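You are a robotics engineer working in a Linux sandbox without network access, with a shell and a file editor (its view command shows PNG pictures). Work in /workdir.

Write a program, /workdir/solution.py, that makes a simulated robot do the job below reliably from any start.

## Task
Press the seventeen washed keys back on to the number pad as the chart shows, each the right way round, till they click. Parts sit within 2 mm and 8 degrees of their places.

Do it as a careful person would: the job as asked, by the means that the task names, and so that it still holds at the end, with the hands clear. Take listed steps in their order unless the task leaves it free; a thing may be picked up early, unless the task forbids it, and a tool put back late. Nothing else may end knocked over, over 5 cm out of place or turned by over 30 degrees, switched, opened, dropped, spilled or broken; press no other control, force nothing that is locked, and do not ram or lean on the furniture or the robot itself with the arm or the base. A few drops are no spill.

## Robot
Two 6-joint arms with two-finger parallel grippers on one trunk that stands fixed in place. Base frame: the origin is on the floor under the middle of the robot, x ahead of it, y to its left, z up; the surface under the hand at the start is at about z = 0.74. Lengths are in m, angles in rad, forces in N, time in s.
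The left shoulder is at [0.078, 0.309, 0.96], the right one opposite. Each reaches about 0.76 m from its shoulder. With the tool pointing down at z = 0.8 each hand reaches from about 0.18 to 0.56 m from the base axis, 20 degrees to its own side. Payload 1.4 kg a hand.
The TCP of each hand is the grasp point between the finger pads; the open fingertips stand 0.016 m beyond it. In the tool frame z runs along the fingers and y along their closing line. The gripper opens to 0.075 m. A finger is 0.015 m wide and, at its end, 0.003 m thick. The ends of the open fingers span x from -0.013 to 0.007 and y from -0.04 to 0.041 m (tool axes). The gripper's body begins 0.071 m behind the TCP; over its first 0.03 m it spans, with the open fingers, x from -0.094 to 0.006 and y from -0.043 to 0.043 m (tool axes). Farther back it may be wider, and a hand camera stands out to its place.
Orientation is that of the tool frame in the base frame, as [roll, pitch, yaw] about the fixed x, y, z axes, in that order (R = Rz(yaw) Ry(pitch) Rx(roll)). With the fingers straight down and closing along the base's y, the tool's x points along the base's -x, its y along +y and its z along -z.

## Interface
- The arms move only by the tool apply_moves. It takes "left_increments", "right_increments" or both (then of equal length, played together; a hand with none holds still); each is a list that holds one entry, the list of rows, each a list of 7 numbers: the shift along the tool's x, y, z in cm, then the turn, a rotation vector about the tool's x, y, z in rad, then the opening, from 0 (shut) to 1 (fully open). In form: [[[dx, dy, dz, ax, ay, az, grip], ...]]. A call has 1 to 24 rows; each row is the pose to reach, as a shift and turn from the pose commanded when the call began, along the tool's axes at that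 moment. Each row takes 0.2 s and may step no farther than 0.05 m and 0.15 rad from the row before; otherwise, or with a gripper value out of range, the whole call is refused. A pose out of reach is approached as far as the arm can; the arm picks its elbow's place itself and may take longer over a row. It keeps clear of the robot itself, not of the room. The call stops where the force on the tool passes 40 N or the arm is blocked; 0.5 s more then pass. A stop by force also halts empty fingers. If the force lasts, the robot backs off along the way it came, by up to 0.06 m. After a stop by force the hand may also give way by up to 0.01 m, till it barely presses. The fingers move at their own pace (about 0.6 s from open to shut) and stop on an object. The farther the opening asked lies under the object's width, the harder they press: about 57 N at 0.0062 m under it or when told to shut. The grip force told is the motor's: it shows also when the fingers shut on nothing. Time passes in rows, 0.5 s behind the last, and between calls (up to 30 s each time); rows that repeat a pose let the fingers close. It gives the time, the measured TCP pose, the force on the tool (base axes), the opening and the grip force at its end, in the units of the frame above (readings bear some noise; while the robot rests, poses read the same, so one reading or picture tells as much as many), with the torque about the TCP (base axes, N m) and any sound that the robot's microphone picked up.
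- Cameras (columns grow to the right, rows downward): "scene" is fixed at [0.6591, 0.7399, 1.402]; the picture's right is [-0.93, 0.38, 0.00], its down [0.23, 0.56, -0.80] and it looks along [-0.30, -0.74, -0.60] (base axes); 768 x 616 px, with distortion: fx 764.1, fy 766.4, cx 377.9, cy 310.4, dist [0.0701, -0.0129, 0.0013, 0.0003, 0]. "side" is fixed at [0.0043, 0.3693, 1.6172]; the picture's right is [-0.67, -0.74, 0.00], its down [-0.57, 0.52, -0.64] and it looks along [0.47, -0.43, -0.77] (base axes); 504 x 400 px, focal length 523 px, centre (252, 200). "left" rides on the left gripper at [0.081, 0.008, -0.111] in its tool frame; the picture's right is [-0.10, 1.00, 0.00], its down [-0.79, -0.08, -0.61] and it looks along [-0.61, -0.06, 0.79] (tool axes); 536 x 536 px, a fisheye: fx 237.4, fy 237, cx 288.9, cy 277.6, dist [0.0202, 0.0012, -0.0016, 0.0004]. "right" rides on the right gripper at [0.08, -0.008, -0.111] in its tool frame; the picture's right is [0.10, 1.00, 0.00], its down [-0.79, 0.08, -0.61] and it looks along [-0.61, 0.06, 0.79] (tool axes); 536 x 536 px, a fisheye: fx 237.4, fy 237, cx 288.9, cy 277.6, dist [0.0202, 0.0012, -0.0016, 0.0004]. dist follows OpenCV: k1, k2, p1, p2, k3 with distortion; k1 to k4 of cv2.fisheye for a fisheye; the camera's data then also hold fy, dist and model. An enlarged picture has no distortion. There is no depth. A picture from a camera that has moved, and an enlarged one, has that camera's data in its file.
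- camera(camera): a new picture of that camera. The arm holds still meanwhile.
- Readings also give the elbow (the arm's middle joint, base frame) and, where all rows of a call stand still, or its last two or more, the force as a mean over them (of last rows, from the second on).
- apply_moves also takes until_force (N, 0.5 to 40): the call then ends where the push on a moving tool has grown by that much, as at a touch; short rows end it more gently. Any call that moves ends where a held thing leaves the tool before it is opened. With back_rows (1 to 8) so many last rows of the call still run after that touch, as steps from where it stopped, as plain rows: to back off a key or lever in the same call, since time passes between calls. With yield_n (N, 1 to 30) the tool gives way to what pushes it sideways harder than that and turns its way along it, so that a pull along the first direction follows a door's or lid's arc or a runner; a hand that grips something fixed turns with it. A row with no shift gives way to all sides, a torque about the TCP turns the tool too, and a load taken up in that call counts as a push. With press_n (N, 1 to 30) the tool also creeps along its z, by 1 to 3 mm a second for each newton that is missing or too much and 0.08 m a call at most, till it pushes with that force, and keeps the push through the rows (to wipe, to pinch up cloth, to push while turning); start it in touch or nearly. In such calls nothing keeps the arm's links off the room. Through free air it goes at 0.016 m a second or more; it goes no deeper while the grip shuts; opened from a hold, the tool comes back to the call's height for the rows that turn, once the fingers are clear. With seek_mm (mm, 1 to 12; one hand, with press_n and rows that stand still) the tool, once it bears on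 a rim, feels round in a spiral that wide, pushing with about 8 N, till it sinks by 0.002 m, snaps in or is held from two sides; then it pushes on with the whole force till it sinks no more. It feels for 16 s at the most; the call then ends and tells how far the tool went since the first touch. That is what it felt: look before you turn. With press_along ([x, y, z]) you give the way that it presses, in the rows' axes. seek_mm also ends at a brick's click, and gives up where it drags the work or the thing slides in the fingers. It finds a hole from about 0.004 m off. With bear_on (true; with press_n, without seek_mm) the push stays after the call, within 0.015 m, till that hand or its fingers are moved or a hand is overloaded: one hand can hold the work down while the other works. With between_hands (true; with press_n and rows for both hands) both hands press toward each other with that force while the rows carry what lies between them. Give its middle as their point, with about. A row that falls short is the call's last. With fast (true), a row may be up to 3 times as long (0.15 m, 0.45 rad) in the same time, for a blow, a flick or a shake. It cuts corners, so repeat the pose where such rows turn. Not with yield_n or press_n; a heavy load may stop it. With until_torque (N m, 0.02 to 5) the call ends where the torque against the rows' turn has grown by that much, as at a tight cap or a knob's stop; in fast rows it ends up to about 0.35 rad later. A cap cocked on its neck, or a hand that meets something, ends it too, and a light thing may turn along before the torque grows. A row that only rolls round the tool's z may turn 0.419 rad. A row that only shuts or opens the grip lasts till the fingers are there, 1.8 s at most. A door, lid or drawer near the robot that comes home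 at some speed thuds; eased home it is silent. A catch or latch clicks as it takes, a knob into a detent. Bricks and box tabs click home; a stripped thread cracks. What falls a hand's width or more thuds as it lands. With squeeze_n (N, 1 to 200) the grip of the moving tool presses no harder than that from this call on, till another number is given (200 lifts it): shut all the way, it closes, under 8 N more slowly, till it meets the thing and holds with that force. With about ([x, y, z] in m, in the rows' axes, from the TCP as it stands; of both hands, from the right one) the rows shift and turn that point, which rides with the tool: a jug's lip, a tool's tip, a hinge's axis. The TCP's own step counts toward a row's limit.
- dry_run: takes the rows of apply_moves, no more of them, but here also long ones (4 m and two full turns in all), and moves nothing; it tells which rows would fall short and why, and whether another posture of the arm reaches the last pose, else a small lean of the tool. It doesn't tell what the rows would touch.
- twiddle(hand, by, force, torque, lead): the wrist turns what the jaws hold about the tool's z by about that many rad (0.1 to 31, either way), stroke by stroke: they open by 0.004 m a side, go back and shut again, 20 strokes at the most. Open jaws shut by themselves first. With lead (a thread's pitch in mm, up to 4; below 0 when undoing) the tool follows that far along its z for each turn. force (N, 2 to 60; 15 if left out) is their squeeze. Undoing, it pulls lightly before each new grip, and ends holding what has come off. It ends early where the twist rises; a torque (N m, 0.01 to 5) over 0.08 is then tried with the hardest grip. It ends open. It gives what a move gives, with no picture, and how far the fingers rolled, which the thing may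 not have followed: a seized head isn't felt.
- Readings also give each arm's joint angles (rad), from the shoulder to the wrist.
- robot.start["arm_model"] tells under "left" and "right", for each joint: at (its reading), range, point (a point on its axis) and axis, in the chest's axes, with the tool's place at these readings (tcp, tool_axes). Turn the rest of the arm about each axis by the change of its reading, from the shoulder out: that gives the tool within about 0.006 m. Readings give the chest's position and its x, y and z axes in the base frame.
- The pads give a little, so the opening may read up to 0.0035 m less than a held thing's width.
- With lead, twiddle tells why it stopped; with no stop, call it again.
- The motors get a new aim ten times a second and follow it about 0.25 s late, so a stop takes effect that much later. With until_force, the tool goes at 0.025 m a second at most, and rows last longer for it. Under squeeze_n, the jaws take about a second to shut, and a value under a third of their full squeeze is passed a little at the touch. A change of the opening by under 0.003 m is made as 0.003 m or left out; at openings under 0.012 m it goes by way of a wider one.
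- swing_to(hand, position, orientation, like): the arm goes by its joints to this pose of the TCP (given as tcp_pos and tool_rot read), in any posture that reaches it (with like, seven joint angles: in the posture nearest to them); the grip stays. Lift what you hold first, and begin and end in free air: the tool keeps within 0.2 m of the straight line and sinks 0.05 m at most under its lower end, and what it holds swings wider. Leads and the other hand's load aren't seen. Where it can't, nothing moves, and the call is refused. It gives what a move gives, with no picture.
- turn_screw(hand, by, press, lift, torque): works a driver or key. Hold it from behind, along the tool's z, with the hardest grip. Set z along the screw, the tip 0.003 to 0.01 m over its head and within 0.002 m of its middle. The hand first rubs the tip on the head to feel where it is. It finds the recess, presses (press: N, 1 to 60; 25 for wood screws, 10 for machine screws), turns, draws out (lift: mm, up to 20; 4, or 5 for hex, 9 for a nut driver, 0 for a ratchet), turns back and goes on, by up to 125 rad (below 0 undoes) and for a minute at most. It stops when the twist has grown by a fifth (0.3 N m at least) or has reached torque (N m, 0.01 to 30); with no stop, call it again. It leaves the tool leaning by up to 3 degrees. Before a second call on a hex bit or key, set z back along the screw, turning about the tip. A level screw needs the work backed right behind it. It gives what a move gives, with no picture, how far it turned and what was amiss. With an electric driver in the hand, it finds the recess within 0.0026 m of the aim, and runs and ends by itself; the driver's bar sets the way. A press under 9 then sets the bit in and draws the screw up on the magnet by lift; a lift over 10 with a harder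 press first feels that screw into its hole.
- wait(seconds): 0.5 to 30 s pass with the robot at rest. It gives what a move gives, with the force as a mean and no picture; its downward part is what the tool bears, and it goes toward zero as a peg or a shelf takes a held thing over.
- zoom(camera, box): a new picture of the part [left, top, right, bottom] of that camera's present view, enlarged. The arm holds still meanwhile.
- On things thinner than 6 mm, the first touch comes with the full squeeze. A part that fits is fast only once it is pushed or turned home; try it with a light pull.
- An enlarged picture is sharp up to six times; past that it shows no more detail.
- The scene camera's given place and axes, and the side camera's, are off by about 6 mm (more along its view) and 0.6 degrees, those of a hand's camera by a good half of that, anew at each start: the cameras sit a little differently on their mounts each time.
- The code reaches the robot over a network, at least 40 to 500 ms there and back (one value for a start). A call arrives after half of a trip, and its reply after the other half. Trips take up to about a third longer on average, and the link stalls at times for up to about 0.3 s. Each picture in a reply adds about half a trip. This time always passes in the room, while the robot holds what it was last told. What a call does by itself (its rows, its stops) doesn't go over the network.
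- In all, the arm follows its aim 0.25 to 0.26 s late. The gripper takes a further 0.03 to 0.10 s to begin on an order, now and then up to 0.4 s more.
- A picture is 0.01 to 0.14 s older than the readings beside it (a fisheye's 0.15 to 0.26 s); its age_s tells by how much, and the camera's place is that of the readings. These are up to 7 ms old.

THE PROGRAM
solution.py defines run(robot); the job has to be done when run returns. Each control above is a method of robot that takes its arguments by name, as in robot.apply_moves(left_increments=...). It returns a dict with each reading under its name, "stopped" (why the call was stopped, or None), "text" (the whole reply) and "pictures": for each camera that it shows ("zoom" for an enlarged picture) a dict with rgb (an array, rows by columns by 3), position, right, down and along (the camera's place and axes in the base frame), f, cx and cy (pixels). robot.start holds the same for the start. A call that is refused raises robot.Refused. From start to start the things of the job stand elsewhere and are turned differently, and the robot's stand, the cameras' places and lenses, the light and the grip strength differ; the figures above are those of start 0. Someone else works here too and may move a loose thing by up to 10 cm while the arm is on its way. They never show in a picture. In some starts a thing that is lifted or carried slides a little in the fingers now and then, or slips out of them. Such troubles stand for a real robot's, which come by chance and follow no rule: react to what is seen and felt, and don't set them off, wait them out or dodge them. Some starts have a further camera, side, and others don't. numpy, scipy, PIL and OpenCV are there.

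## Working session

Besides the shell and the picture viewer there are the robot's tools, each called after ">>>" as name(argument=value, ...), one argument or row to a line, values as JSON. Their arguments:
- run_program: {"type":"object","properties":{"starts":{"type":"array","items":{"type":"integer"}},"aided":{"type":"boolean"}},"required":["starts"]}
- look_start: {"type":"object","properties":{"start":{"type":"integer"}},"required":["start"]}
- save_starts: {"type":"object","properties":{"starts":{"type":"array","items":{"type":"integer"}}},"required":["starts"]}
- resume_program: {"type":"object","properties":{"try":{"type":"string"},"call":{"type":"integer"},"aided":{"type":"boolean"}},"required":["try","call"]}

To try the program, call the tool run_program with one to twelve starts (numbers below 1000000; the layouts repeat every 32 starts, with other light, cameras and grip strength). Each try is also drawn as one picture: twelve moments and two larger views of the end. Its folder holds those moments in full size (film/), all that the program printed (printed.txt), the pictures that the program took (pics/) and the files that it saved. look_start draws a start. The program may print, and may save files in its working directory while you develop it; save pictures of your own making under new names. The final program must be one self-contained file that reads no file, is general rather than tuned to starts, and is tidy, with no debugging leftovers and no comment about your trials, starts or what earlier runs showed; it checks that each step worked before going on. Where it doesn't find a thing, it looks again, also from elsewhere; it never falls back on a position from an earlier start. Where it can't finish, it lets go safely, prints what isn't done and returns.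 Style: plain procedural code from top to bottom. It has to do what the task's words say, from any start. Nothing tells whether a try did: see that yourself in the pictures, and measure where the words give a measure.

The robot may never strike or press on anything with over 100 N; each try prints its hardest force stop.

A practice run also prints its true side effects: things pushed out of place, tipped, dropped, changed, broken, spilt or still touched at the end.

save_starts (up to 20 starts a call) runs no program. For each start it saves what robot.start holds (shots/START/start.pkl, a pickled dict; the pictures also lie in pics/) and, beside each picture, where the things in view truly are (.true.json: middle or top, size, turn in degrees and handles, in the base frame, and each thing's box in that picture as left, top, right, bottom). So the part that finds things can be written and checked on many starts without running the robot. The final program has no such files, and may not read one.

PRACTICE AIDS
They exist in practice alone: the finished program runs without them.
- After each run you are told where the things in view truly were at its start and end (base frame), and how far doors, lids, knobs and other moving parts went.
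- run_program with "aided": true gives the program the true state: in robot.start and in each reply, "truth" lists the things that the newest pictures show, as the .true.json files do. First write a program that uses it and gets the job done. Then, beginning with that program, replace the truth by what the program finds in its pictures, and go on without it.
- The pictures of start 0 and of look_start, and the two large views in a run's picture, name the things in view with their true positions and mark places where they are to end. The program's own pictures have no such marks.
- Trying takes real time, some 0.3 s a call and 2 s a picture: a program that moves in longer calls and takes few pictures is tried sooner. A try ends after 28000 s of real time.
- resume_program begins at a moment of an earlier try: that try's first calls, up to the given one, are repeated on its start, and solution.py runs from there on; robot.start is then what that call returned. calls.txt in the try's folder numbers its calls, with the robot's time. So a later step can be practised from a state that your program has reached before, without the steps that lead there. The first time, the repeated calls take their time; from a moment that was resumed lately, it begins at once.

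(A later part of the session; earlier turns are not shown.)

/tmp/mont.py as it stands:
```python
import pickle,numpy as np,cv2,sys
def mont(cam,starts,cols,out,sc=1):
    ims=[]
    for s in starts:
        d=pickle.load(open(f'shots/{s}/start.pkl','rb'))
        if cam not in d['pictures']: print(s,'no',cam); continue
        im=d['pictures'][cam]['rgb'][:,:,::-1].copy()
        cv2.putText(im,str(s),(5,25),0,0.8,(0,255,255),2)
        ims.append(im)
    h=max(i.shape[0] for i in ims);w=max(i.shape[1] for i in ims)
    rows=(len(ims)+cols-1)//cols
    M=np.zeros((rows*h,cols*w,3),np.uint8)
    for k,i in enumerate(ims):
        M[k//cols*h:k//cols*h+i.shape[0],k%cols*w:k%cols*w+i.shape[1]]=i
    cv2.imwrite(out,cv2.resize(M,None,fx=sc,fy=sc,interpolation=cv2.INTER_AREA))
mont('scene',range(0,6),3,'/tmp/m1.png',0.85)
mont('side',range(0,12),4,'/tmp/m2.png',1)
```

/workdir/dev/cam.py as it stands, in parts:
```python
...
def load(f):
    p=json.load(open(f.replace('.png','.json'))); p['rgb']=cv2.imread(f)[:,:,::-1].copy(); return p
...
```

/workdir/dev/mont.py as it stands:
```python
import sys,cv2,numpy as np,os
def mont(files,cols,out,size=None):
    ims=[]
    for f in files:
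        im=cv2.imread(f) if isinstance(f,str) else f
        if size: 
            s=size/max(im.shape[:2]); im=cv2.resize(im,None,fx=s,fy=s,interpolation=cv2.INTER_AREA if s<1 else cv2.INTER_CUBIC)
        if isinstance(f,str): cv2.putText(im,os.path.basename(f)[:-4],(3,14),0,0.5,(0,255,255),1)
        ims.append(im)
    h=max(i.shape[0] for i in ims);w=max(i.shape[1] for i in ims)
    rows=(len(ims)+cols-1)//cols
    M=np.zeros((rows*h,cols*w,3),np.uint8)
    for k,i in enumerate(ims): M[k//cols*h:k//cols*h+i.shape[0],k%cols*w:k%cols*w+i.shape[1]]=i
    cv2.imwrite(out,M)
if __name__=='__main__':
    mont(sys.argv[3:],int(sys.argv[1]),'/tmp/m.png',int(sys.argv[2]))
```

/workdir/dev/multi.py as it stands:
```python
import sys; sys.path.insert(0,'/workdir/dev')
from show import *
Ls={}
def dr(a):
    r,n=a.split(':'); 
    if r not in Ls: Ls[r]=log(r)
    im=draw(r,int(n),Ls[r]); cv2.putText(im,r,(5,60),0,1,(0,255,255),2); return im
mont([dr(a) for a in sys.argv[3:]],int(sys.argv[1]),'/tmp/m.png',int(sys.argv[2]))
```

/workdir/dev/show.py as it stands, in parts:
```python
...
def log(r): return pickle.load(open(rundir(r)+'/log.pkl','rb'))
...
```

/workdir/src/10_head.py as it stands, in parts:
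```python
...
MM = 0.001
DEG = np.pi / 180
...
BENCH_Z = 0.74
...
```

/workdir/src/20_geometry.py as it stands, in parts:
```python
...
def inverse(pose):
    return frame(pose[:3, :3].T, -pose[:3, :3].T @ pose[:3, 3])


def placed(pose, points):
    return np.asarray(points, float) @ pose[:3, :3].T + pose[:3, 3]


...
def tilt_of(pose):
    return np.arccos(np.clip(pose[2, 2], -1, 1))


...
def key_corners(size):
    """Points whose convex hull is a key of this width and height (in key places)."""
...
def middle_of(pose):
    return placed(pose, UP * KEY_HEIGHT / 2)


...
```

```bash
cd /workdir && cat > dev/fallstat.py <<'E'
import sys; sys.path.insert(0,'/workdir/dev')
from show import *
rows=[]
for d in sorted(glob.glob('/workdir/runs/02[45]_start*')):
    r='%d.%s'%(int(d.split('/')[-1][:3]),d.split('start')[1]); L=log(r)
    T={e['n']:e['truth'] for e in L if e['tag']=='truth'}
    pad=None
    for e in L:
        if e['tag']=='pad': pad=e['pad']
        if e['tag']=='fallen':
            t=T[e['view']['n']]
            if isinstance(t,dict): t=t.get('things') or sum((v if isinstance(v,list) else [] for v in t.values()),[])
            m=middle_of(e['pose']); 
            best=min(t,key=lambda x:np.linalg.norm((np.array(x['centre'])-m)[:2])) if t else None
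            rows.append((r,e['view']['n'],e['quality'][1],(placed(e['pose'],key_corners(e['size']))[:,2].min()-BENCH_Z)/MM,tilt_of(e['pose'])/DEG,placed(inverse(pad),m)[:2]/MM,None if best is None else (np.array(best['centre'])-m)/MM, best and best['centre'][2]))
for x in rows: print(x[0],x[1],'%.2f z%.1f t%.0f'%x[2:5],x[5],x[6],x[7])
E
python dev/fallstat.py > /tmp/fall.txt; wc -l /tmp/fall.txt; awk '{k=$1" "$5" "int($3*20)" "$7; if(!(k in s)){s[k]=1; print}}' /tmp/fall.txt | sort -k3,3n | awk 'NR%2==0' | head -120
```

```text
812 /tmp/fall.txt
25.35 437 0.09 z0.2 t105 [-26.7  81.2] [-33.2  12.   23.5] 0.772
25.28 458 0.11 z1.4 t180 [-59.7  -4.8] [  9.2 -27.6  23.6] 0.772
25.28 319 0.12 z-0.1 t105 [673.4 111.2] [-165.1  333.2  -10.4] 0.747
25.35 427 0.12 z0.6 t105 [58.  -6.4] [ 79.  -46.9  -1.8] 0.747
25.32 226 0.13 z-0.9 t105 [-60.2  -4.5] [ 44.2 -19.3  24.6] 0.772
25.34 299 0.14 z-0.3 t180 [68.6  2.6] [34.9 28.5 20.2] 0.767
25.35 384 0.14 z0.9 t180 [49.5 56.5] [ 16.1 -54.9  -1. ] 0.747
25.32 241 0.15 z-1.2 t105 [66.   2.3] [39.4 49.9 24.9] 0.772
25.108 278 0.16 z-0.0 t105 [671.6 139.8] [-143.9  334.6   -1.2] 0.747
25.25 66 0.16 z-1.5 t105 [57.7 -7.7] [ 32.9 -46.7   0.2] 0.747
25.35 263 0.16 z1.1 t105 [47.6 59.3] [ 10.2 -58.8  -2.4] 0.747
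24.30 53 0.17 z-0.7 t105 [-29.1  -1.3] [76.1 91.8 -0.7] 0.747
25.31 356 0.17 z-0.4 t105 [61.  -9.8] [-35.5 -17.1  -0.9] 0.747
25.34 178 0.17 z1.9 t180 [60.9 -4.9] [-44.7 -69.3  -1.9] 0.747
25.38 356 0.17 z-4.5 t105 [-60.2  -2. ] [ -3.8 -34.5  28.1] 0.772
25.27 105 0.18 z4.0 t180 [-59.6  -8.3] [ 43.6 -29.9  21. ] 0.772
25.31 339 0.18 z-1.1 t105 [58.5 -7.3] [-38.  -19.5  -0.2] 0.747
25.32 386 0.18 z0.9 t105 [-60.9  -7.7] [  8.4 -20.2  22.8] 0.772
25.34 74 0.18 z-2.0 t105 [59.8 -9.9] [-39.7 -70.5   0.7] 0.747
25.36 70 0.18 z1.1 t105 [60.6 -8.2] [-19.7 -38.1  -2.4] 0.747
25.38 416 0.18 z0.8 t105 [-61.   -3.3] [ -2.5 -35.3  22.9] 0.772
25.108 251 0.19 z-0.9 t180 [670.9 142.4] [-146.6  333.9    0.9] 0.747
25.25 223 0.19 z3.4 t180 [59.9 -6.7] [ 38.9 -27.5  -2.4] 0.748
25.31 177 0.19 z1.8 t105 [114.2  57.7] [-1.8  3.4 -2.2] 0.748
25.31 277 0.19 z-1.8 t180 [58.4 -7.3] [-38.1 -19.7   1.8] 0.747
25.32 247 0.19 z1.5 t105 [-62.8  -0.5] [ 40.2 -21.9  22.2] 0.772
25.33 65 0.19 z1.4 t106 [ 212.2 -120. ] [-24.3 -14.6  -2.7] 0.747
25.37 213 0.19 z1.0 t105 [59.5 -7.2] [ 38.5 -48.   -1.3] 0.748
25.38 98 0.19 z-0.4 t180 [-62.4  -7.8] [  3.  -36.8  25.3] 0.772
24.24 196 0.20 z-2.3 t105 [ 29.9 -11.4] [21.5 -0.8 26. ] 0.772
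25.25 220 0.20 z-5.5 t180 [59.6 -4.7] [ 36.9 -27.8   6.5] 0.748
25.27 201 0.20 z-0.9 t105 [62.9  0.1] [36.1 34.7 24.7] 0.772
25.31 479 0.20 z1.8 t106 [58.7 -6.1] [45.8 32.6 21.9] 0.772
25.32 187 0.20 z1.0 t105 [60.7 -7.3] [-27.  -73.5  -2.3] 0.747
25.32 289 0.20 z-1.0 t105 [-61.8  -9.9] [ 49.6 -21.1  24.7] 0.772
25.34 205 0.20 z1.5 t180 [60.7 -3.2] [-46.3 -69.5  -1.5] 0.747
25.34 367 0.20 z1.1 t180 [60.2 -3.7] [41.1 36.  23.9] 0.772
25.34 422 0.20 z0.2 t180 [769.3 102.1] [-67.4 416.   -0.2] 0.747
25.37 488 0.20 z0.0 t104 [60.3 -8.8] [46.2 21.7 23.6] 0.772
25.38 76 0.20 z-1.5 t180 [59.3 -4.5] [ 27.  -34.1   1.4] 0.747
24.23 133 0.21 z5.3 t105 [ 26.8 -13.7] [48.5  7.9 18.5] 0.772
25.108 307 0.21 z0.0 t180 [-59.6  -3.2] [  6.4 -27.9  24.9] 0.772
25.25 120 0.21 z-2.8 t180 [59.  -4.6] [25.8 15.7 22.8] 0.767
25.28 112 0.21 z-0.8 t105 [-58.4 -11.8] [ 34.3 -26.4  24.5] 0.772
25.31 172 0.21 z-1.2 t105 [58.9 -5.1] [-40.3 -19.2  -0.1] 0.747
25.32 227 0.21 z-1.2 t105 [57.3 -1.6] [43.2 41.2 25. ] 0.772
25.32 438 0.21 z8.9 t104 [ 62.3 -12.3] [54.  46.  14.7] 0.772
25.33 289 0.21 z-1.0 t105 [682.  125.2] [  7.  397.   -0.3] 0.747
25.34 296 0.21 z-2.1 t180 [59.3 -7.4] [44.8 19.1 22.1] 0.767
25.35 441 0.21 z1.8 t105 [795.  130.5] [-59.4 443.1  -3.1] 0.747
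25.37 122 0.21 z1.2 t104 [60.4 -6.2] [ 37.6 -47.2  -1.6] 0.748
25.37 260 0.21 z-2.0 t105 [-69.6   3.4] [ 36.2 -51.4  25.7] 0.772
25.37 596 0.21 z-2.4 t105 [59.3 -6.3] [44.6 20.7 26.1] 0.772
25.38 357 0.21 z-3.4 t180 [66.6  4.3] [ 19.3 -35.7   3.3] 0.747
25.25 172 0.22 z1.7 t105 [59.8 -7.2] [ 39.4 -27.5  -2. ] 0.748
25.28 428 0.22 z0.6 t105 [63.3 -8.3] [ 3.8 38.4 23.1] 0.772
25.31 170 0.22 z-0.4 t180 [-65.9   3.2] [ 35.9 -35.   25.4] 0.772
25.31 238 0.22 z1.1 t105 [112.1  55.5] [ 0.3  1.3 -1.4] 0.748
25.32 114 0.22 z1.4 t105 [-62.2  -2.6] [ 42.2 -22.3  22.3] 0.772
25.32 240 0.22 z-0.8 t106 [-61.7  -2.3] [ 42.  -20.8  24.4] 0.772
25.32 390 0.22 z-2.1 t105 [59.5 -4.3] [45.9 43.3 25.8] 0.772
25.34 174 0.22 z-3.1 t104 [59.3 -7.9] [-41.7 -70.9   1.8] 0.747
25.34 277 0.22 z-1.3 t180 [-67.9   3.9] [ 31.4 -34.   26.3] 0.772
25.35 523 0.22 z-2.6 t180 [-63.   -4.4] [ 0.1 56.1  2.6] 0.747
25.37 307 0.22 z0.7 t105 [60.9 -6.8] [ 38.1 -46.7  -1. ] 0.748
25.38 144 0.22 z0.5 t180 [60.3 -2.2] [ 24.7 -33.1  -0.5] 0.747
24.21 239 0.23 z-0.1 t105 [-18.3  -3.7] [-9.3 -7.8 23.8] 0.772
25.108 323 0.23 z-1.6 t180 [672.5 142.3] [-146.4  335.5    1.6] 0.747
25.25 190 0.23 z1.3 t180 [58.7 -7.9] [ 40.1 -28.7  -0.3] 0.748
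25.31 476 0.23 z-0.5 t105 [59.3 -6.3] [45.9 33.2 24.2] 0.772
25.32 111 0.23 z-2.0 t105 [-65.9   1.8] [ 37.8 -26.   25.7] 0.772
25.33 173 0.23 z-1.8 t105 [60.6 -8.7] [33.2 43.1 25.5] 0.772
25.34 438 0.23 z-0.5 t105 [ 140.1 -107.7] [ 2.9 -2.  -0.7] 0.747
25.37 286 0.23 z5.2 t105 [60.8 -7.9] [ 39.3 -46.8  -5.5] 0.748
25.38 118 0.23 z-1.4 t180 [58.9 -9.6] [ 32.1 -34.6   1.3] 0.747
25.38 408 0.23 z5.4 t180 [61.5 -5. ] [28.5 39.1 19.6] 0.772
24.18 51 0.24 z-4.3 t105 [-30.8  -1.5] [114.7 103.2   3.1] 0.747
25.108 267 0.24 z-6.3 t105 [70.3  5.4] [17.1 44.  30. ] 0.772
25.25 196 0.24 z-1.1 t105 [60.  -5.6] [ 37.8 -27.3   0.7] 0.748
25.28 262 0.24 z-10.8 t179 [-60.    0.9] [  2.6 -27.8  35.7] 0.772
25.31 195 0.24 z-7.3 t105 [109.7  61.4] [-5.6 -1.2  7. ] 0.748
25.31 257 0.24 z0.0 t105 [53.5 27.5] [12.1 46.6 23.7] 0.772
25.31 365 0.24 z3.0 t105 [114.6  56.9] [-1.1  3.8 -3.3] 0.748
25.32 188 0.24 z-1.6 t105 [-64.4   1.1] [ 38.5 -24.5  25.3] 0.772
25.33 357 0.24 z-0.6 t105 [-64.9   5.8] [  2.7 -44.6  24.3] 0.772
25.34 364 0.24 z-2.2 t105 [58.7 -7.4] [44.8 34.5 25.9] 0.772
25.34 57 0.24 z-0.1 t105 [-62.7  -8.3] [59.7 76.  -1.2] 0.747
25.37 215 0.24 z7.5 t105 [-59.1  -3.8] [ 43.2 -40.7  16.1] 0.772
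25.37 97 0.24 z-4.6 t105 [63.  -1.5] [ 32.9 -44.7   4.3] 0.748
25.25 214 0.25 z-1.7 t105 [58.7 -7.5] [ 39.7 -28.6   1.4] 0.748
25.31 242 0.25 z3.1 t105 [-64.2  -3.4] [ 42.6 -33.2  20.6] 0.772
25.31 306 0.25 z0.0 t105 [-63.5  -3. ] [ 42.2 -32.5  23.7] 0.772
25.32 439 0.25 z-2.2 t104 [-65.8   0.4] [  0.2 -24.9  25.9] 0.772
25.33 299 0.25 z-3.0 t105 [-70.    3.8] [  5.8 -49.7  26.7] 0.772
25.33 470 0.25 z-0.6 t105 [682. 123.] [-212.7  481.1   -0.7] 0.747
25.34 206 0.25 z-0.8 t105 [-65.1   3.1] [ 32.2 -31.3  24.5] 0.772
25.35 455 0.25 z-3.4 t105 [60.  -2.6] [ 75.2 -44.8   1.9] 0.747
25.37 192 0.25 z-1.1 t105 [60.6 -6. ] [ 37.3 -47.    0.8] 0.748
25.37 414 0.25 z-3.5 t105 [91.7 38.6] [ -7.7 -16.6   3.2] 0.748
25.37 463 0.25 z-3.3 t180 [60.  -2.8] [40.1 21.3 28.2] 0.772
25.37 563 0.25 z-1.6 t104 [60.2 -6.3] [44.6 21.6 25.3] 0.772
25.38 132 0.25 z0.7 t105 [770.2 103.9] [-220.   446.8   -1.9] 0.747
25.38 270 0.25 z-1.8 t105 [768.9 105.8] [-221.9  445.6    0.5] 0.747
25.25 166 0.26 z-1.4 t105 [60. -5.] [ 37.2 -27.4   1. ] 0.748
25.25 202 0.26 z1.3 t105 [59.4 -7. ] [ 39.2 -27.9  -1.6] 0.748
25.27 179 0.26 z1.4 t105 [62.5 -2.1] [38.3 34.3 22.3] 0.772
25.31 180 0.26 z0.4 t105 [-60.7  -4.1] [ 43.3 -29.8  23.3] 0.772
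25.31 379 0.26 z-7.0 t105 [107.5  64.6] [-8.8 -3.3  6.7] 0.748
25.31 500 0.26 z-0.8 t180 [61.1  1.3] [38.4 35.1 25.7] 0.772
25.33 276 0.26 z-4.5 t106 [59.2  1.1] [24.3 22.5 28.2] 0.772
25.33 454 0.26 z-5.4 t105 [69.2  4.5] [-9.3 32.4 29. ] 0.772
25.34 421 0.26 z-0.1 t105 [715.9  91.1] [-56.9 362.5  -1.2] 0.747
25.37 623 0.26 z1.5 t105 [94.9 29.9] [  0.9 -13.3  -1.8] 0.748
25.38 145 0.26 z0.7 t180 [-64.   2.] [ -6.8 -38.4  24.2] 0.772
25.38 390 0.26 z-2.2 t105 [114.   38.2] [-14.1  12.1   0.9] 0.747
25.38 455 0.26 z-1.9 t180 [-67.4   1.6] [ -7.4 -41.8  26.8] 0.772
25.25 139 0.27 z2.6 t105 [-64.1  -0.7] [ 39.3 -33.5  21.1] 0.772
25.28 474 0.27 z-2.5 t180 [674.7 119.1] [-245.9  347.7    2.4] 0.747
25.31 260 0.27 z0.0 t180 [-64.1   1.9] [ 37.3 -33.1  25. ] 0.772
25.31 302 0.27 z-2.0 t105 [113.1  61. ] [-5.1  2.2  1.7] 0.748
```

```bash
cd /workdir && cat >> dev/fallstat.py <<'E'
pickle.dump(rows,open('/tmp/fall.pkl','wb'))
E
python dev/fallstat.py >/dev/null; python - <<'E'
import pickle,numpy as np
np.set_printoptions(precision=0,suppress=True)
rows=pickle.load(open('/tmp/fall.pkl','rb'))
true=[x for x in rows if x[6] is not None and np.linalg.norm(x[6][:2])<9 and x[7]<0.752]
false=[x for x in rows if not(x[6] is not None and np.linalg.norm(x[6][:2])<9 and x[7]<0.752)]
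print(len(true),len(false))
print('near a key:'); 
print(' | '.join('%s:%d %.2f z%.0f t%.0f'%x[:5] for x in sorted(true,key=lambda x:x[2])))
print('false >.6 not at ears')
print(' | '.join('%s:%d %.2f z%.0f t%.0f'%x[:5]+str(x[5]) for x in sorted(false,key=lambda x:x[2]) if x[2]>.6 and not(48<abs(x[5][0])<72 and abs(x[5][1])<22)))
ear=np.array([x[5] for x in false if 48<abs(x[5][0])<75 and abs(x[5][1])<25 and x[2]>.6]); print(len(ear),np.abs(ear).mean(0))
print(np.percentile([x[3] for x in false if 48<abs(x[5][0])<75 and abs(x[5][1])<25 and x[2]>.6],[0,10,50,90,100]))
E
```

```text
65 747
near a key:
25.31:177 0.19 z2 t105 | 25.32:256 0.20 z-7 t104 | 25.27:175 0.21 z-0 t105 | 25.34:61 0.21 z2 t105 | 25.31:238 0.22 z1 t105 | 25.34:438 0.23 z-1 t105 | 25.31:195 0.24 z-7 t105 | 25.31:365 0.24 z3 t105 | 25.31:254 0.24 z-4 t106 | 25.31:256 0.25 z2 t105 | 25.31:357 0.25 z2 t105 | 25.27:155 0.26 z-1 t105 | 25.31:302 0.27 z-2 t105 | 25.31:198 0.27 z0 t105 | 25.31:318 0.28 z1 t105 | 25.31:404 0.31 z2 t105 | 25.31:216 0.32 z-1 t104 | 25.31:232 0.33 z-5 t105 | 25.31:279 0.33 z-4 t105 | 25.31:169 0.36 z-4 t104 | 25.31:235 0.38 z-9 t106 | 25.31:296 0.39 z-1 t105 | 25.27:329 0.40 z-0 t180 | 25.31:299 0.40 z-4 t105 | 25.31:173 0.43 z-5 t104 | 25.31:361 0.43 z-6 t105 | 25.34:125 0.44 z1 t105 | 25.27:345 0.44 z-1 t180 | 25.27:197 0.46 z-0 t105 | 25.27:216 0.52 z-3 t106 | 25.31:281 0.52 z0 t106 | 25.31:218 0.55 z6 t106 | 25.31:406 0.55 z5 t105 | 25.27:115 0.57 z-2 t180 | 25.34:176 0.58 z-2 t105 | 25.27:173 0.58 z-10 t105 | 25.31:343 0.59 z1 t106 | 25.28:298 0.62 z8 t105 | 25.27:291 0.64 z0 t105 | 25.25:224 0.66 z1 t106 | 25.27:106 0.68 z-3 t105 | 25.32:277 0.69 z-4 t180 | 25.31:288 0.72 z1 t180 | 25.32:136 0.73 z-0 t105 | 25.34:181 0.76 z1 t180 | 25.31:543 0.78 z2 t105 | 25.27:299 0.81 z-1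 t104 | 25.25:232 0.82 z-1 t104 | 25.31:79 0.85 z-0 t105 | 25.31:411 0.87 z-2 t105 | 25.32:416 0.88 z-6 t106 | 25.36:354 0.88 z-1 t104 | 25.31:420 0.91 z-3 t104 | 25.37:391 0.91 z1 t105 | 25.32:170 0.93 z2 t179 | 25.34:194 0.95 z-2 t104 | 25.31:72 0.97 z-0 t179 | 25.32:154 0.97 z1 t179 | 24.23:197 0.97 z0 t179 | 25.34:106 0.97 z-3 t104 | 24.23:117 0.98 z0 t105 | 24.23:303 0.98 z-2 t105 | 25.36:219 0.98 z1 t105 | 25.27:142 1.00 z2 t180 | 25.27:156 1.00 z1 t105
false >.6 not at ears
25.32:177 0.61 z-1 t105[ 339. -144.] | 25.38:170 0.61 z22 t106[79. -6.] | 25.38:405 0.62 z3 t180[116.  36.] | 25.33:279 0.62 z7 t179[200. -60.] | 25.33:62 0.63 z4 t180[198. -61.] | 25.37:380 0.63 z3 t104[ 44. -78.] | 25.34:298 0.63 z25 t106[-76.  -7.] | 25.32:472 0.64 z4 t104[108.  19.] | 25.33:465 0.65 z8 t180[201. -61.] | 25.32:163 0.67 z-10 t105[ -98. -157.] | 25.33:264 0.67 z7 t180[199. -60.] | 25.35:502 0.67 z14 t179[-77.  -4.] | 25.38:419 0.69 z-0 t180[-223.   15.] | 24.17:66 0.69 z1 t180[-304. -108.] | 25.28:118 0.70 z1 t105[110. -15.] | 25.27:204 0.71 z-0 t107[182.  85.] | 25.27:185 0.73 z-0 t107[186.  84.] | 25.31:349 0.73 z9 t105[87. 52.] | 25.38:398 0.73 z1 t106[-317. -196.] | 25.33:132 0.75 z1 t105[-180.  -54.] | 25.33:189 0.75 z-3 t105[ 306. -153.] | 25.32:476 0.76 z4 t103[108.  18.] | 25.32:179 0.78 z1 t105[ 341. -145.] | 25.33:174 0.81 z1 t104[157.  46.] | 25.33:147 0.82 z-1 t104[-256. -144.] | 25.31:222 0.83 z0 t105[102.  53.] | 25.28:305 0.84 z-0 t105[128.   6.] | 25.27:224 0.87 z-1 t107[182.  86.] | 25.35:373 0.88 z5 t105[139.  55.] | 25.38:302 0.89 z1 t105[76. 52.] | 25.27:321 0.89 z-1 t107[181.  87.] | 25.108:253 0.89 z-2 t105[-199. -240.] | 25.32:230 0.90 z0 t179[-223.   81.] | 25.27:336 0.91 z-1 t107[182.  86.] | 25.108:79 0.91 z1 t105[  27. -116.] | 25.27:350 0.92 z-0 t107[181.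  86.] | 25.35:243 0.93 z3 t180[ -4. 107.] | 25.32:148 0.93 z2 t180[-229. -145.] | 25.32:423 0.95 z1 t105[-181. -135.] | 24.23:125 0.96 z1 t105[-230. -145.] | 25.33:252 0.96 z0 t105[ 306. -151.] | 25.35:252 0.96 z-3 t104[ 289. -170.] | 25.28:185 0.97 z-7 t104[ -7. -96.] | 24.23:205 0.98 z-1 t105[-347. -141.] | 25.32:357 0.98 z1 t105[   2. -149.] | 25.33:338 0.98 z1 t104[-112.  -67.] | 25.38:367 0.98 z-0 t105[-257.  -91.] | 25.38:511 0.98 z1 t105[  19. -112.] | 25.34:98 0.99 z1 t180[ -45. -127.] | 25.108:148 1.00 z1 t104[ -35. -198.] | 25.108:157 1.00 z1 t104[ -57. -223.] | 25.108:226 1.00 z1 t180[  62. -195.] | 25.108:280 1.00 z-2 t105[-179. -254.] | 25.108:287 1.00 z0 t105[ -73. -201.] | 25.108:297 1.00 z0 t105[ -74. -201.] | 25.28:244 1.00 z2 t105[  25. -126.] | 25.33:245 1.00 z0 t179[-188.  -79.] | 25.33:445 1.00 z2 t105[  91. -172.] | 25.38:359 1.00 z1 t105[-193.   24.]
97 [59.  7.]
[-7.  1. 15. 17. 25.]
```

```bash
cd /workdir && python dev/multi.py 6 260 25.32:163 25.38:419 24.17:66 25.28:118 25.27:204 25.31:349 25.38:398 25.33:132 25.33:189 25.32:476 25.32:179 25.33:174 25.33:147 25.31:222 25.28:305 25.35:373 25.38:302 25.108:253 25.25:224 25.27:106 25.32:277 25.31:288 25.32:136 25.34:181
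```

```text
(no output)
```

View /tmp/m.png

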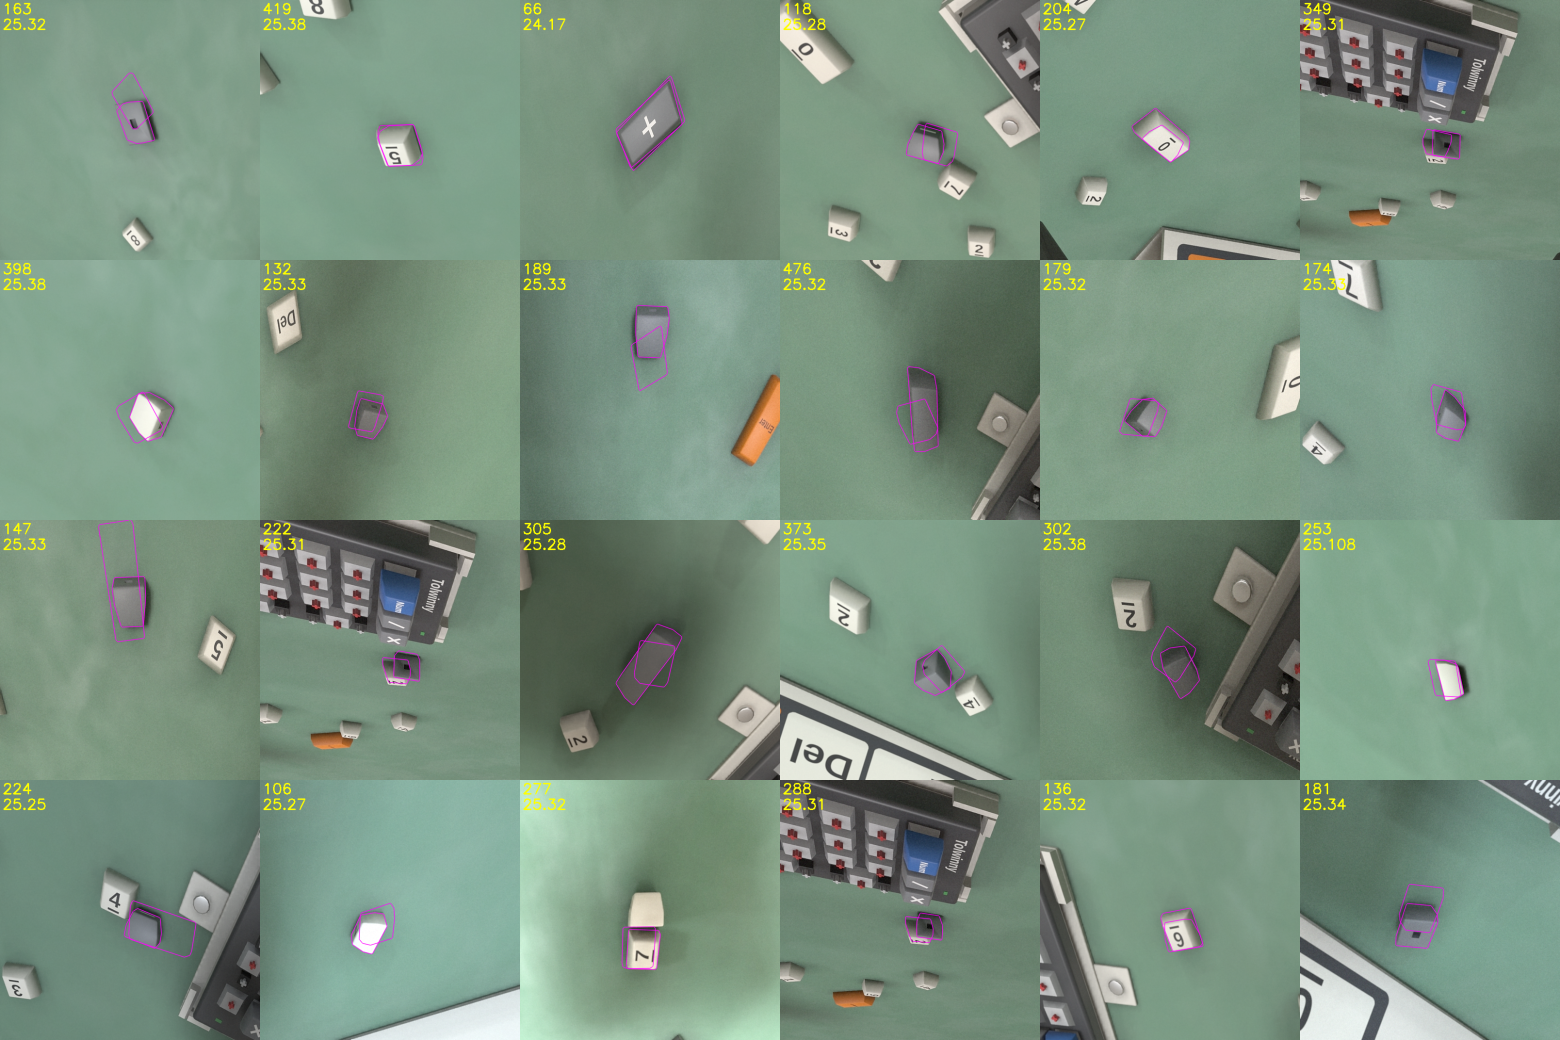

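```bash
cd /workdir && python - <<'E'
import cv2,numpy as np
L=[(27,136),(27,191),(28,240),(28,292),(31,66),(31,162),(33,100),(33,180),(34,92),(36,347)]
ims=[]
for s,n in L:
    im=cv2.imread('runs/025_start%d/change%d.png'%(s,n)); im=cv2.resize(im,(780,260),interpolation=cv2.INTER_AREA); cv2.putText(im,'%d:%d'%(s,n),(5,20),0,.7,(0,255,255),2); ims.append(im)
cv2.imwrite('/tmp/m.png',np.vstack([np.hstack(ims[i:i+2]) for i in range(0,len(ims),2)]))
E
```

```text
(no output)
```

View /tmp/m.png

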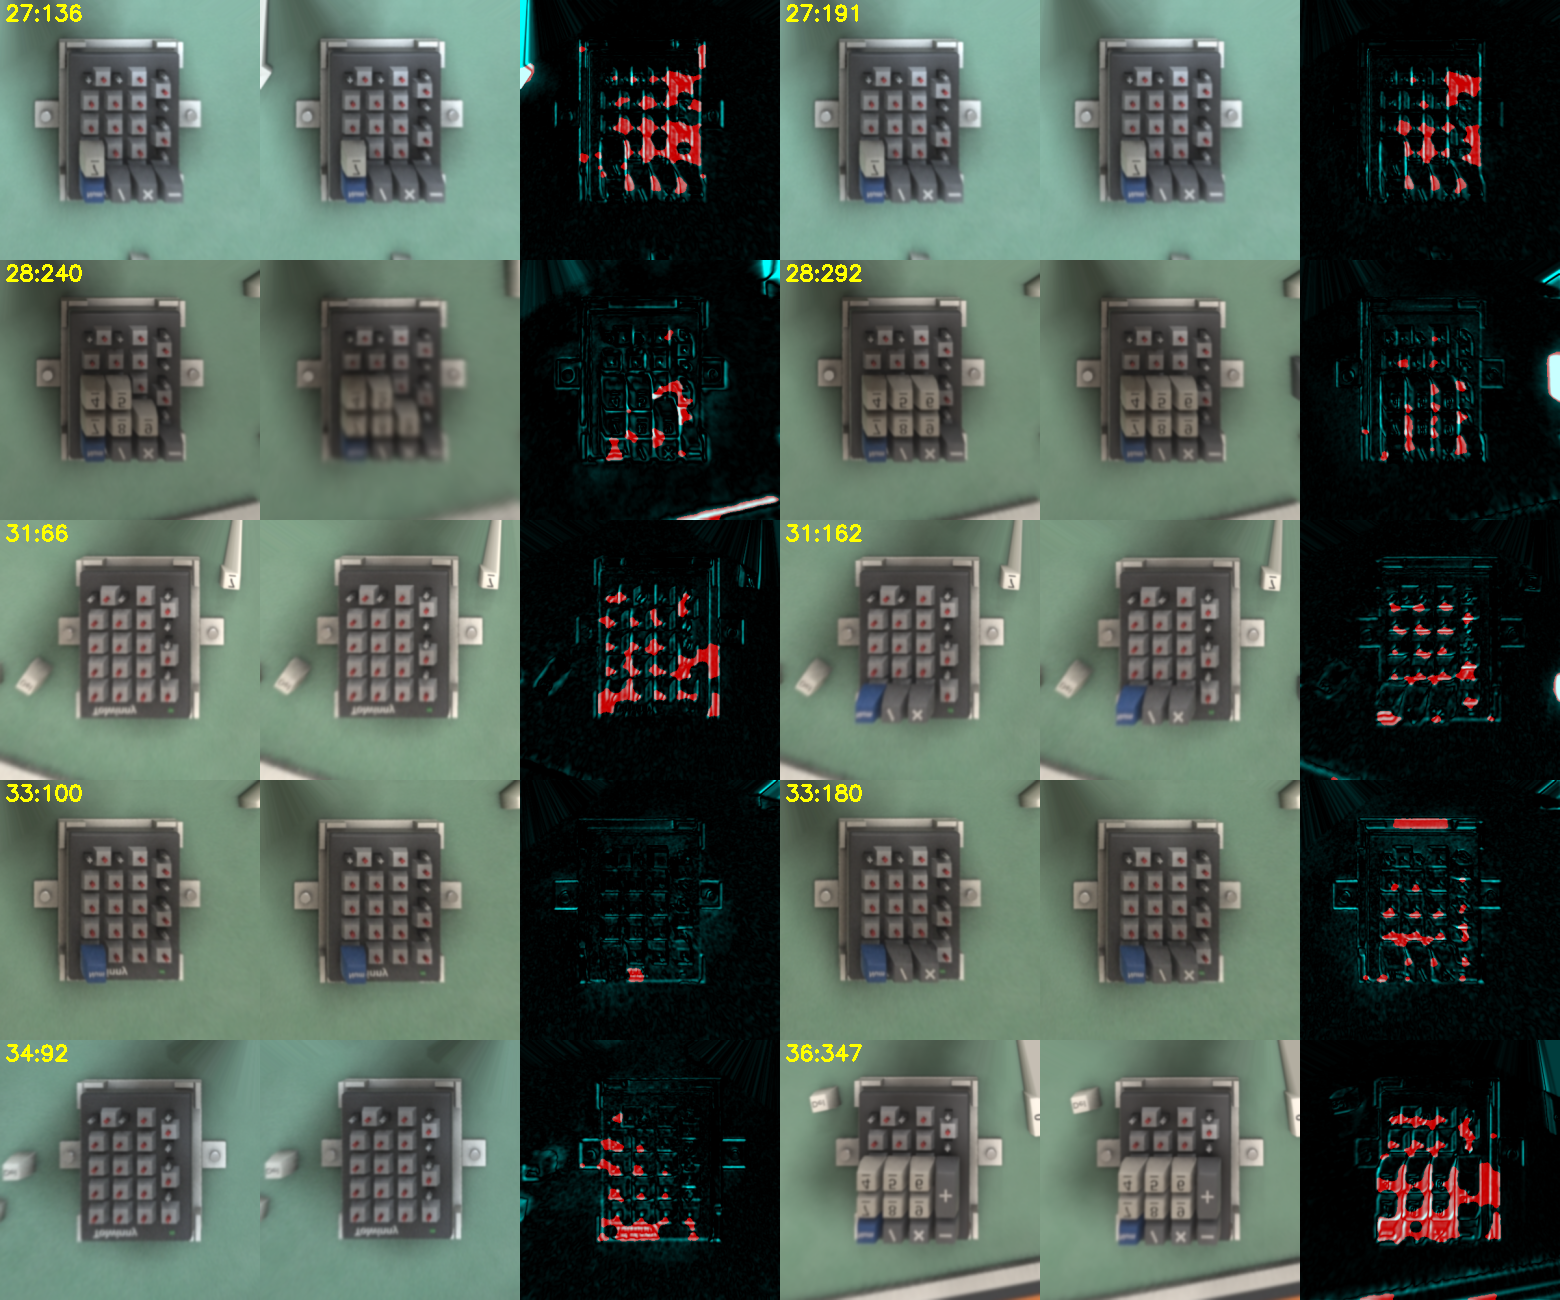

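```bash
cd /workdir && cat > dev/chg.py <<'E'
import cv2,numpy as np,glob,re,sys
def patches(old,new,K=5,th=0.14):
    scores=cv2.matchTemplate(new[54:-54,94:-94].copy(),old[60:-60,100:-100].copy(),cv2.TM_CCOEFF_NORMED)
    dx,dy=np.array(cv2.minMaxLoc(scores)[3])-6
    old=np.roll(old,(dy,dx),(0,1))
    shown=np.zeros(old.shape[:2],bool); shown[40:-30,50:-50]=1
    new=new-np.median((new-old)[shown],axis=0)
    near=np.ones((K,K))
    change=np.maximum(new-cv2.dilate(old,near),cv2.erode(old,near)-new).max(axis=2)
    change=np.maximum(change,np.maximum(old-cv2.dilate(new,near),cv2.erode(new,near)-old).max(axis=2)) if SYM else change
    mask=((change>th)&shown).astype(np.uint8)
    for op,w in [(cv2.MORPH_OPEN,3),(cv2.MORPH_CLOSE,19),(cv2.MORPH_OPEN,7)]:
        mask=cv2.morphologyEx(mask,op,cv2.getStructuringElement(cv2.MORPH_ELLIPSE,(w,w)))
    n,lab,st,_=cv2.connectedComponentsWithStats(mask)
    return sorted(st[1:,4],reverse=True)[:2],mask,(dx,dy)
SYM=int(sys.argv[2]); tiles=[]
for d in sorted(glob.glob('/workdir/runs/025_*')):
    out=[]; last=None
    for f in sorted(glob.glob(d+'/change*.png'),key=lambda f:int(re.findall(r'(\d+).png',f)[0])):
        im=cv2.imread(f); old,new=(np.log(np.maximum(im[:,i*400:i*400+400].astype(np.float32),1)) for i in (0,1))
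        a,mask,sh=patches(old,new,int(sys.argv[1]),float(sys.argv[3])); n=re.findall(r'(\d+).png',f)[0]
        if a and a[0]>150:
            out.append('%s:%s'%(n,'/'.join(str(x) for x in a if x>150)))
            if last is None or (mask&last).sum()<0.6*mask.sum():
                t=im[:,400:800].copy(); t=(255*(t/t.max())**.8).astype(np.uint8); cv2.drawContours(t,cv2.findContours(mask,0,1)[0],-1,(0,0,255),2); t=cv2.resize(t[20:-20,40:-40],(176,198),interpolation=cv2.INTER_AREA); cv2.putText(t,d.split('start')[1]+':'+n,(3,14),0,.5,(0,255,255),1); tiles.append(t)
            last=mask
    print(d.split('start')[1],' '.join(out))
tiles+=[tiles[0]*0]*(-len(tiles)%9); cv2.imwrite('/tmp/m.png',np.vstack([np.hstack(tiles[i:i+9]) for i in range(0,len(tiles),9)]))
E
python dev/chg.py 5 1 0.12
```

```text
108 72:3763 137:3602 142:250 153:181 192:4940 219:3562 302:2599/753 380:3052
25 64:1400 113:2865 148:2780 156:2796 372:6152
27 103:10972/1112 113:10730/1112 131:4161 289:15433 305:15017 327:15141 341:14161 398:22972 403:23146
28 86:2722 210:3512/156 235:3241 240:1842/1037 344:2586/1195 451:4413/3041 487:3193
31 61:3502 472:3705/855 507:3726/732 514:821 539:2556
32 103:2916 141:3515 467:1171
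33 233:3157 238:3443 397:3972 434:2507
34 87:584 251:2763 306:902 358:3172 425:3592
35 61:3339 72:3240 82:3840 122:483 129:456 136:454 141:475 146:508 151:471 157:435 162:489 167:650 174:449 183:405 191:474 196:422 201:491 207:425 213:431 218:482 235:3128 248:447 257:3580/881 269:477 276:424 281:463 286:506 291:493 297:463 302:497 308:436 315:473 324:501/335 331:571 338:484 343:539 371:492 380:509 450:493 505:511 511:453 520:441 529:533 535:460 542:460
36 210:3243 271:3054 306:5609 340:3302
37 364:2788/770 376:2541/738 387:2761/766 401:2599 457:7044/2804 474:6955/2840 484:6476/2783 499:7247/2881 507:7026/2761 522:7164/2797 532:7109/2894 547:7283/2786 559:6670/3024 572:6786/2792 584:7225/2849 594:7255/2669 632:7070/2769 642:6934/2933
38 69:3726 135:4092 204:3900 299:10025/1126 308:9978 352:12129 365:12337 374:12258 403:12733 423:12169 505:12322
```

View /tmp/m.png

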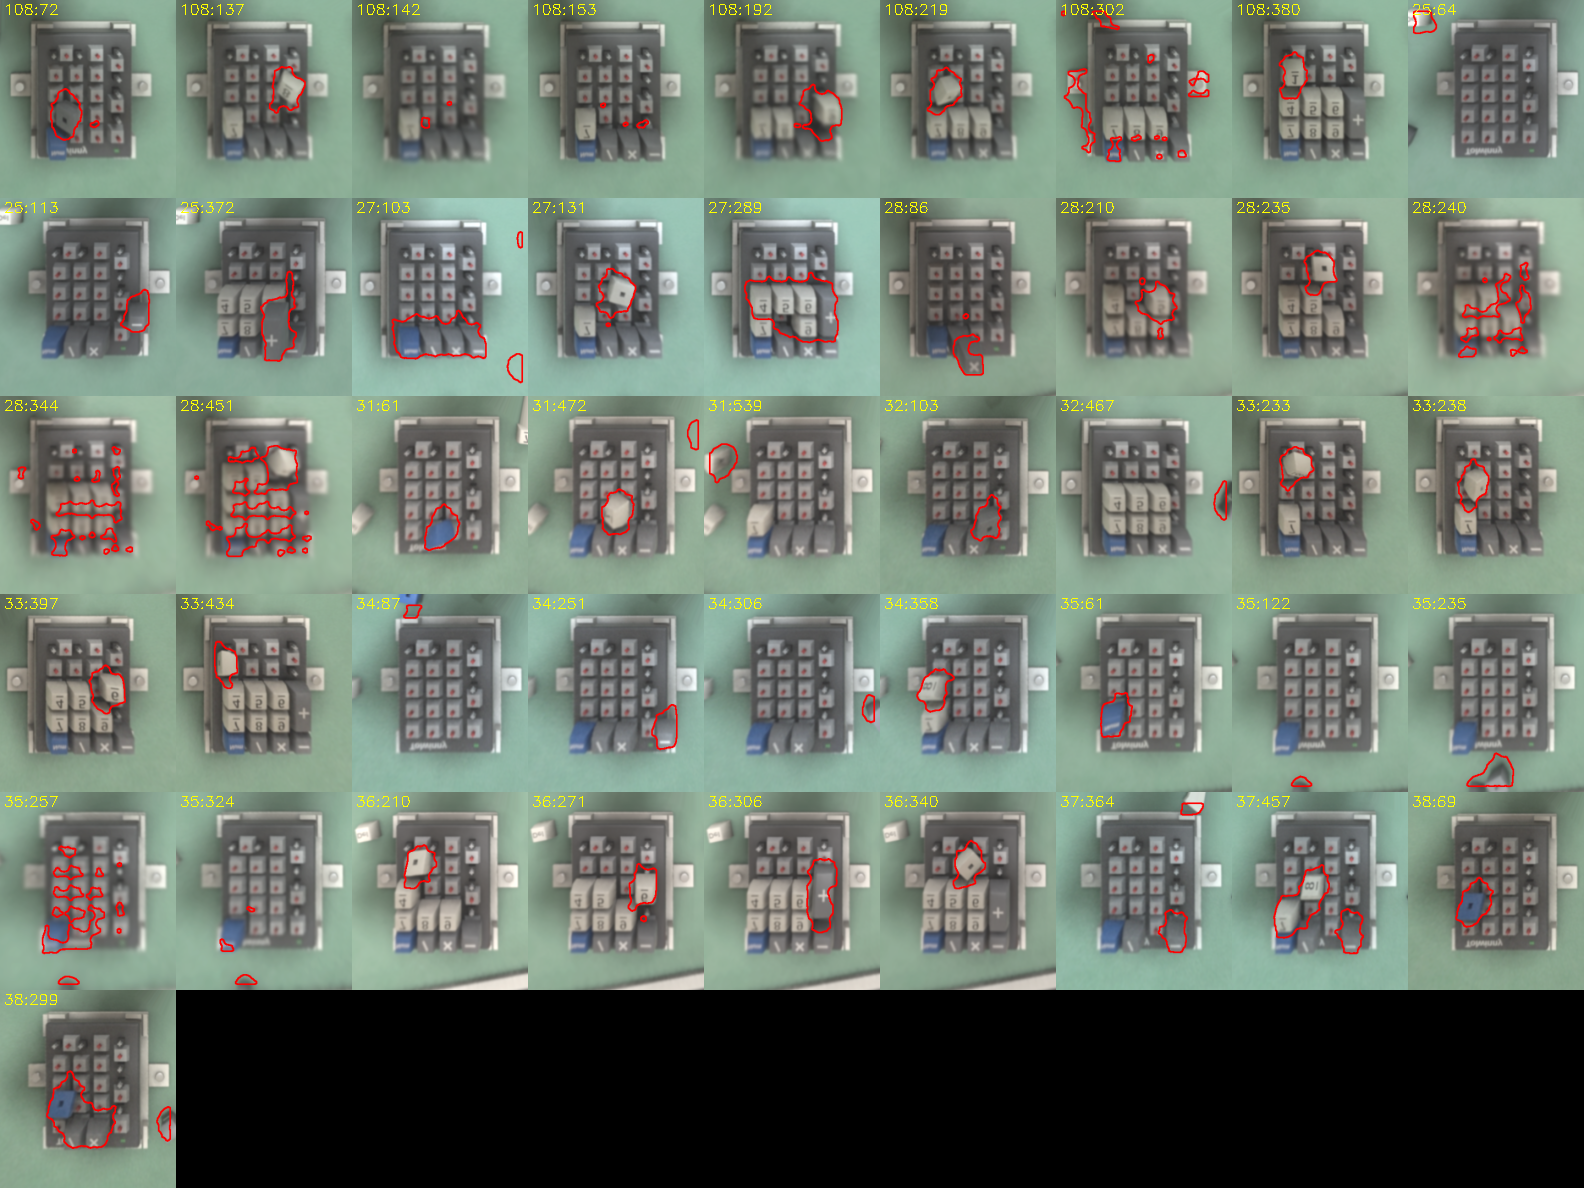

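```bash
cd /workdir && python dev/multi.py 4 390 25.38:70 25.38:71 25.35:62 25.35:63 25.25:114 25.25:115 25.34:252 25.34:253 25.34:359 25.34:360 25.32:104 25.32:105 25.31:473 25.31:474 25.25:149 25.25:150; for x in "38 69" "35 61" "35 82" "25 113" "25 148" "34 251" "34 358" "34 425" "32 103" "31 472"; do set -- $x; echo $1; grep -A5 -m1 "CHANGE $2 " runs/025_start$1/dbg.txt | sed '/SCOOP/q' | cut -c1-150; done
```

```text
38
  CHANGE 69 882 [-14.5 -41.5  27.5] [467.8 -20.8 767.5] 165 ('right', array([ 4.5, -0. ,  3. ]))
     trim 2 1.24 -> 0.89
  SCOOP 71 0.0
35
  CHANGE 61 495 [-35.7 -61.2  27.5] [472.9 -54.  767.5] 90 ('right', array([-4.5, -0. ,  3. ]))
     trim 4 5.16 -> 0.84
  SCOOP 63 0.0
35
  CHANGE 82 3949 [-20.1  18.   27.5] [551.9 -70.2 767.5] 83 ('right', array([0. , 4.1, 3. ]))
     trim 5 3.51 -> 0.33
  SCOOP 84 0.0197
25
  CHANGE 113 2836 [43.6  6.9 27.5] [ 499.8 -125.3  767.5] 91 ('right', array([-0. ,  4.5,  3. ]))
     trim 3 2.79 -> 0.84
  SCOOP 115 0.0
25
  CHANGE 148 2740 [46.2  6.7 27.5] [ 499.6 -127.9  767.5] 100 ('right', array([-0. ,  4.5,  3. ]))
     trim 2 5.04 -> 0.93
  SCOOP 150 0.0
34
  CHANGE 251 2614 [44.5 24.8 27.5] [520.5 -79.6 767.5] 91 ('right', array([0. , 4.5, 3. ]))
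     trim 3 6.07 -> 0.56
  SCOOP 253 0.0
34
  CHANGE 358 5269 [-16.9 -18.   27.5] [478.2 -17.7 767.5] 113 ('right', array([0. , 4.5, 3. ]))
     trim 3 6.76 -> 0.75
  SCOOP 360 0.0
34
  CHANGE 425 4712 [-24.6  -8.8  27.5] [487.6 -10.1 767.5] 87 ('right', array([0. , 4.5, 3. ]))
     trim 11 5.37 -> 0.46
  SCOOP 427 0.0168
32
  CHANGE 103 3321 [22.1 14.5 27.5] [505.5 -64.2 767.5] 114 ('right', array([0. , 4.5, 3. ]))
     trim 3 4.48 -> 0.69
   >> STOP stopped in row 4 (right hand): the held thing left the tool; the commanded pose is now the measured one
  SCOOP 105 0.0
31
  CHANGE 472 3632 [ 3.7 11.2 27.5] [503.8 -86.6 767.5] 103 ('right', array([-0. ,  4.5,  3. ]))
     trim 5 6.23 -> 0.82
   >> STOP stopped in row 5 (right hand): the held thing left the tool; the commanded pose is now the measured one
  SCOOP 474 0.0
```

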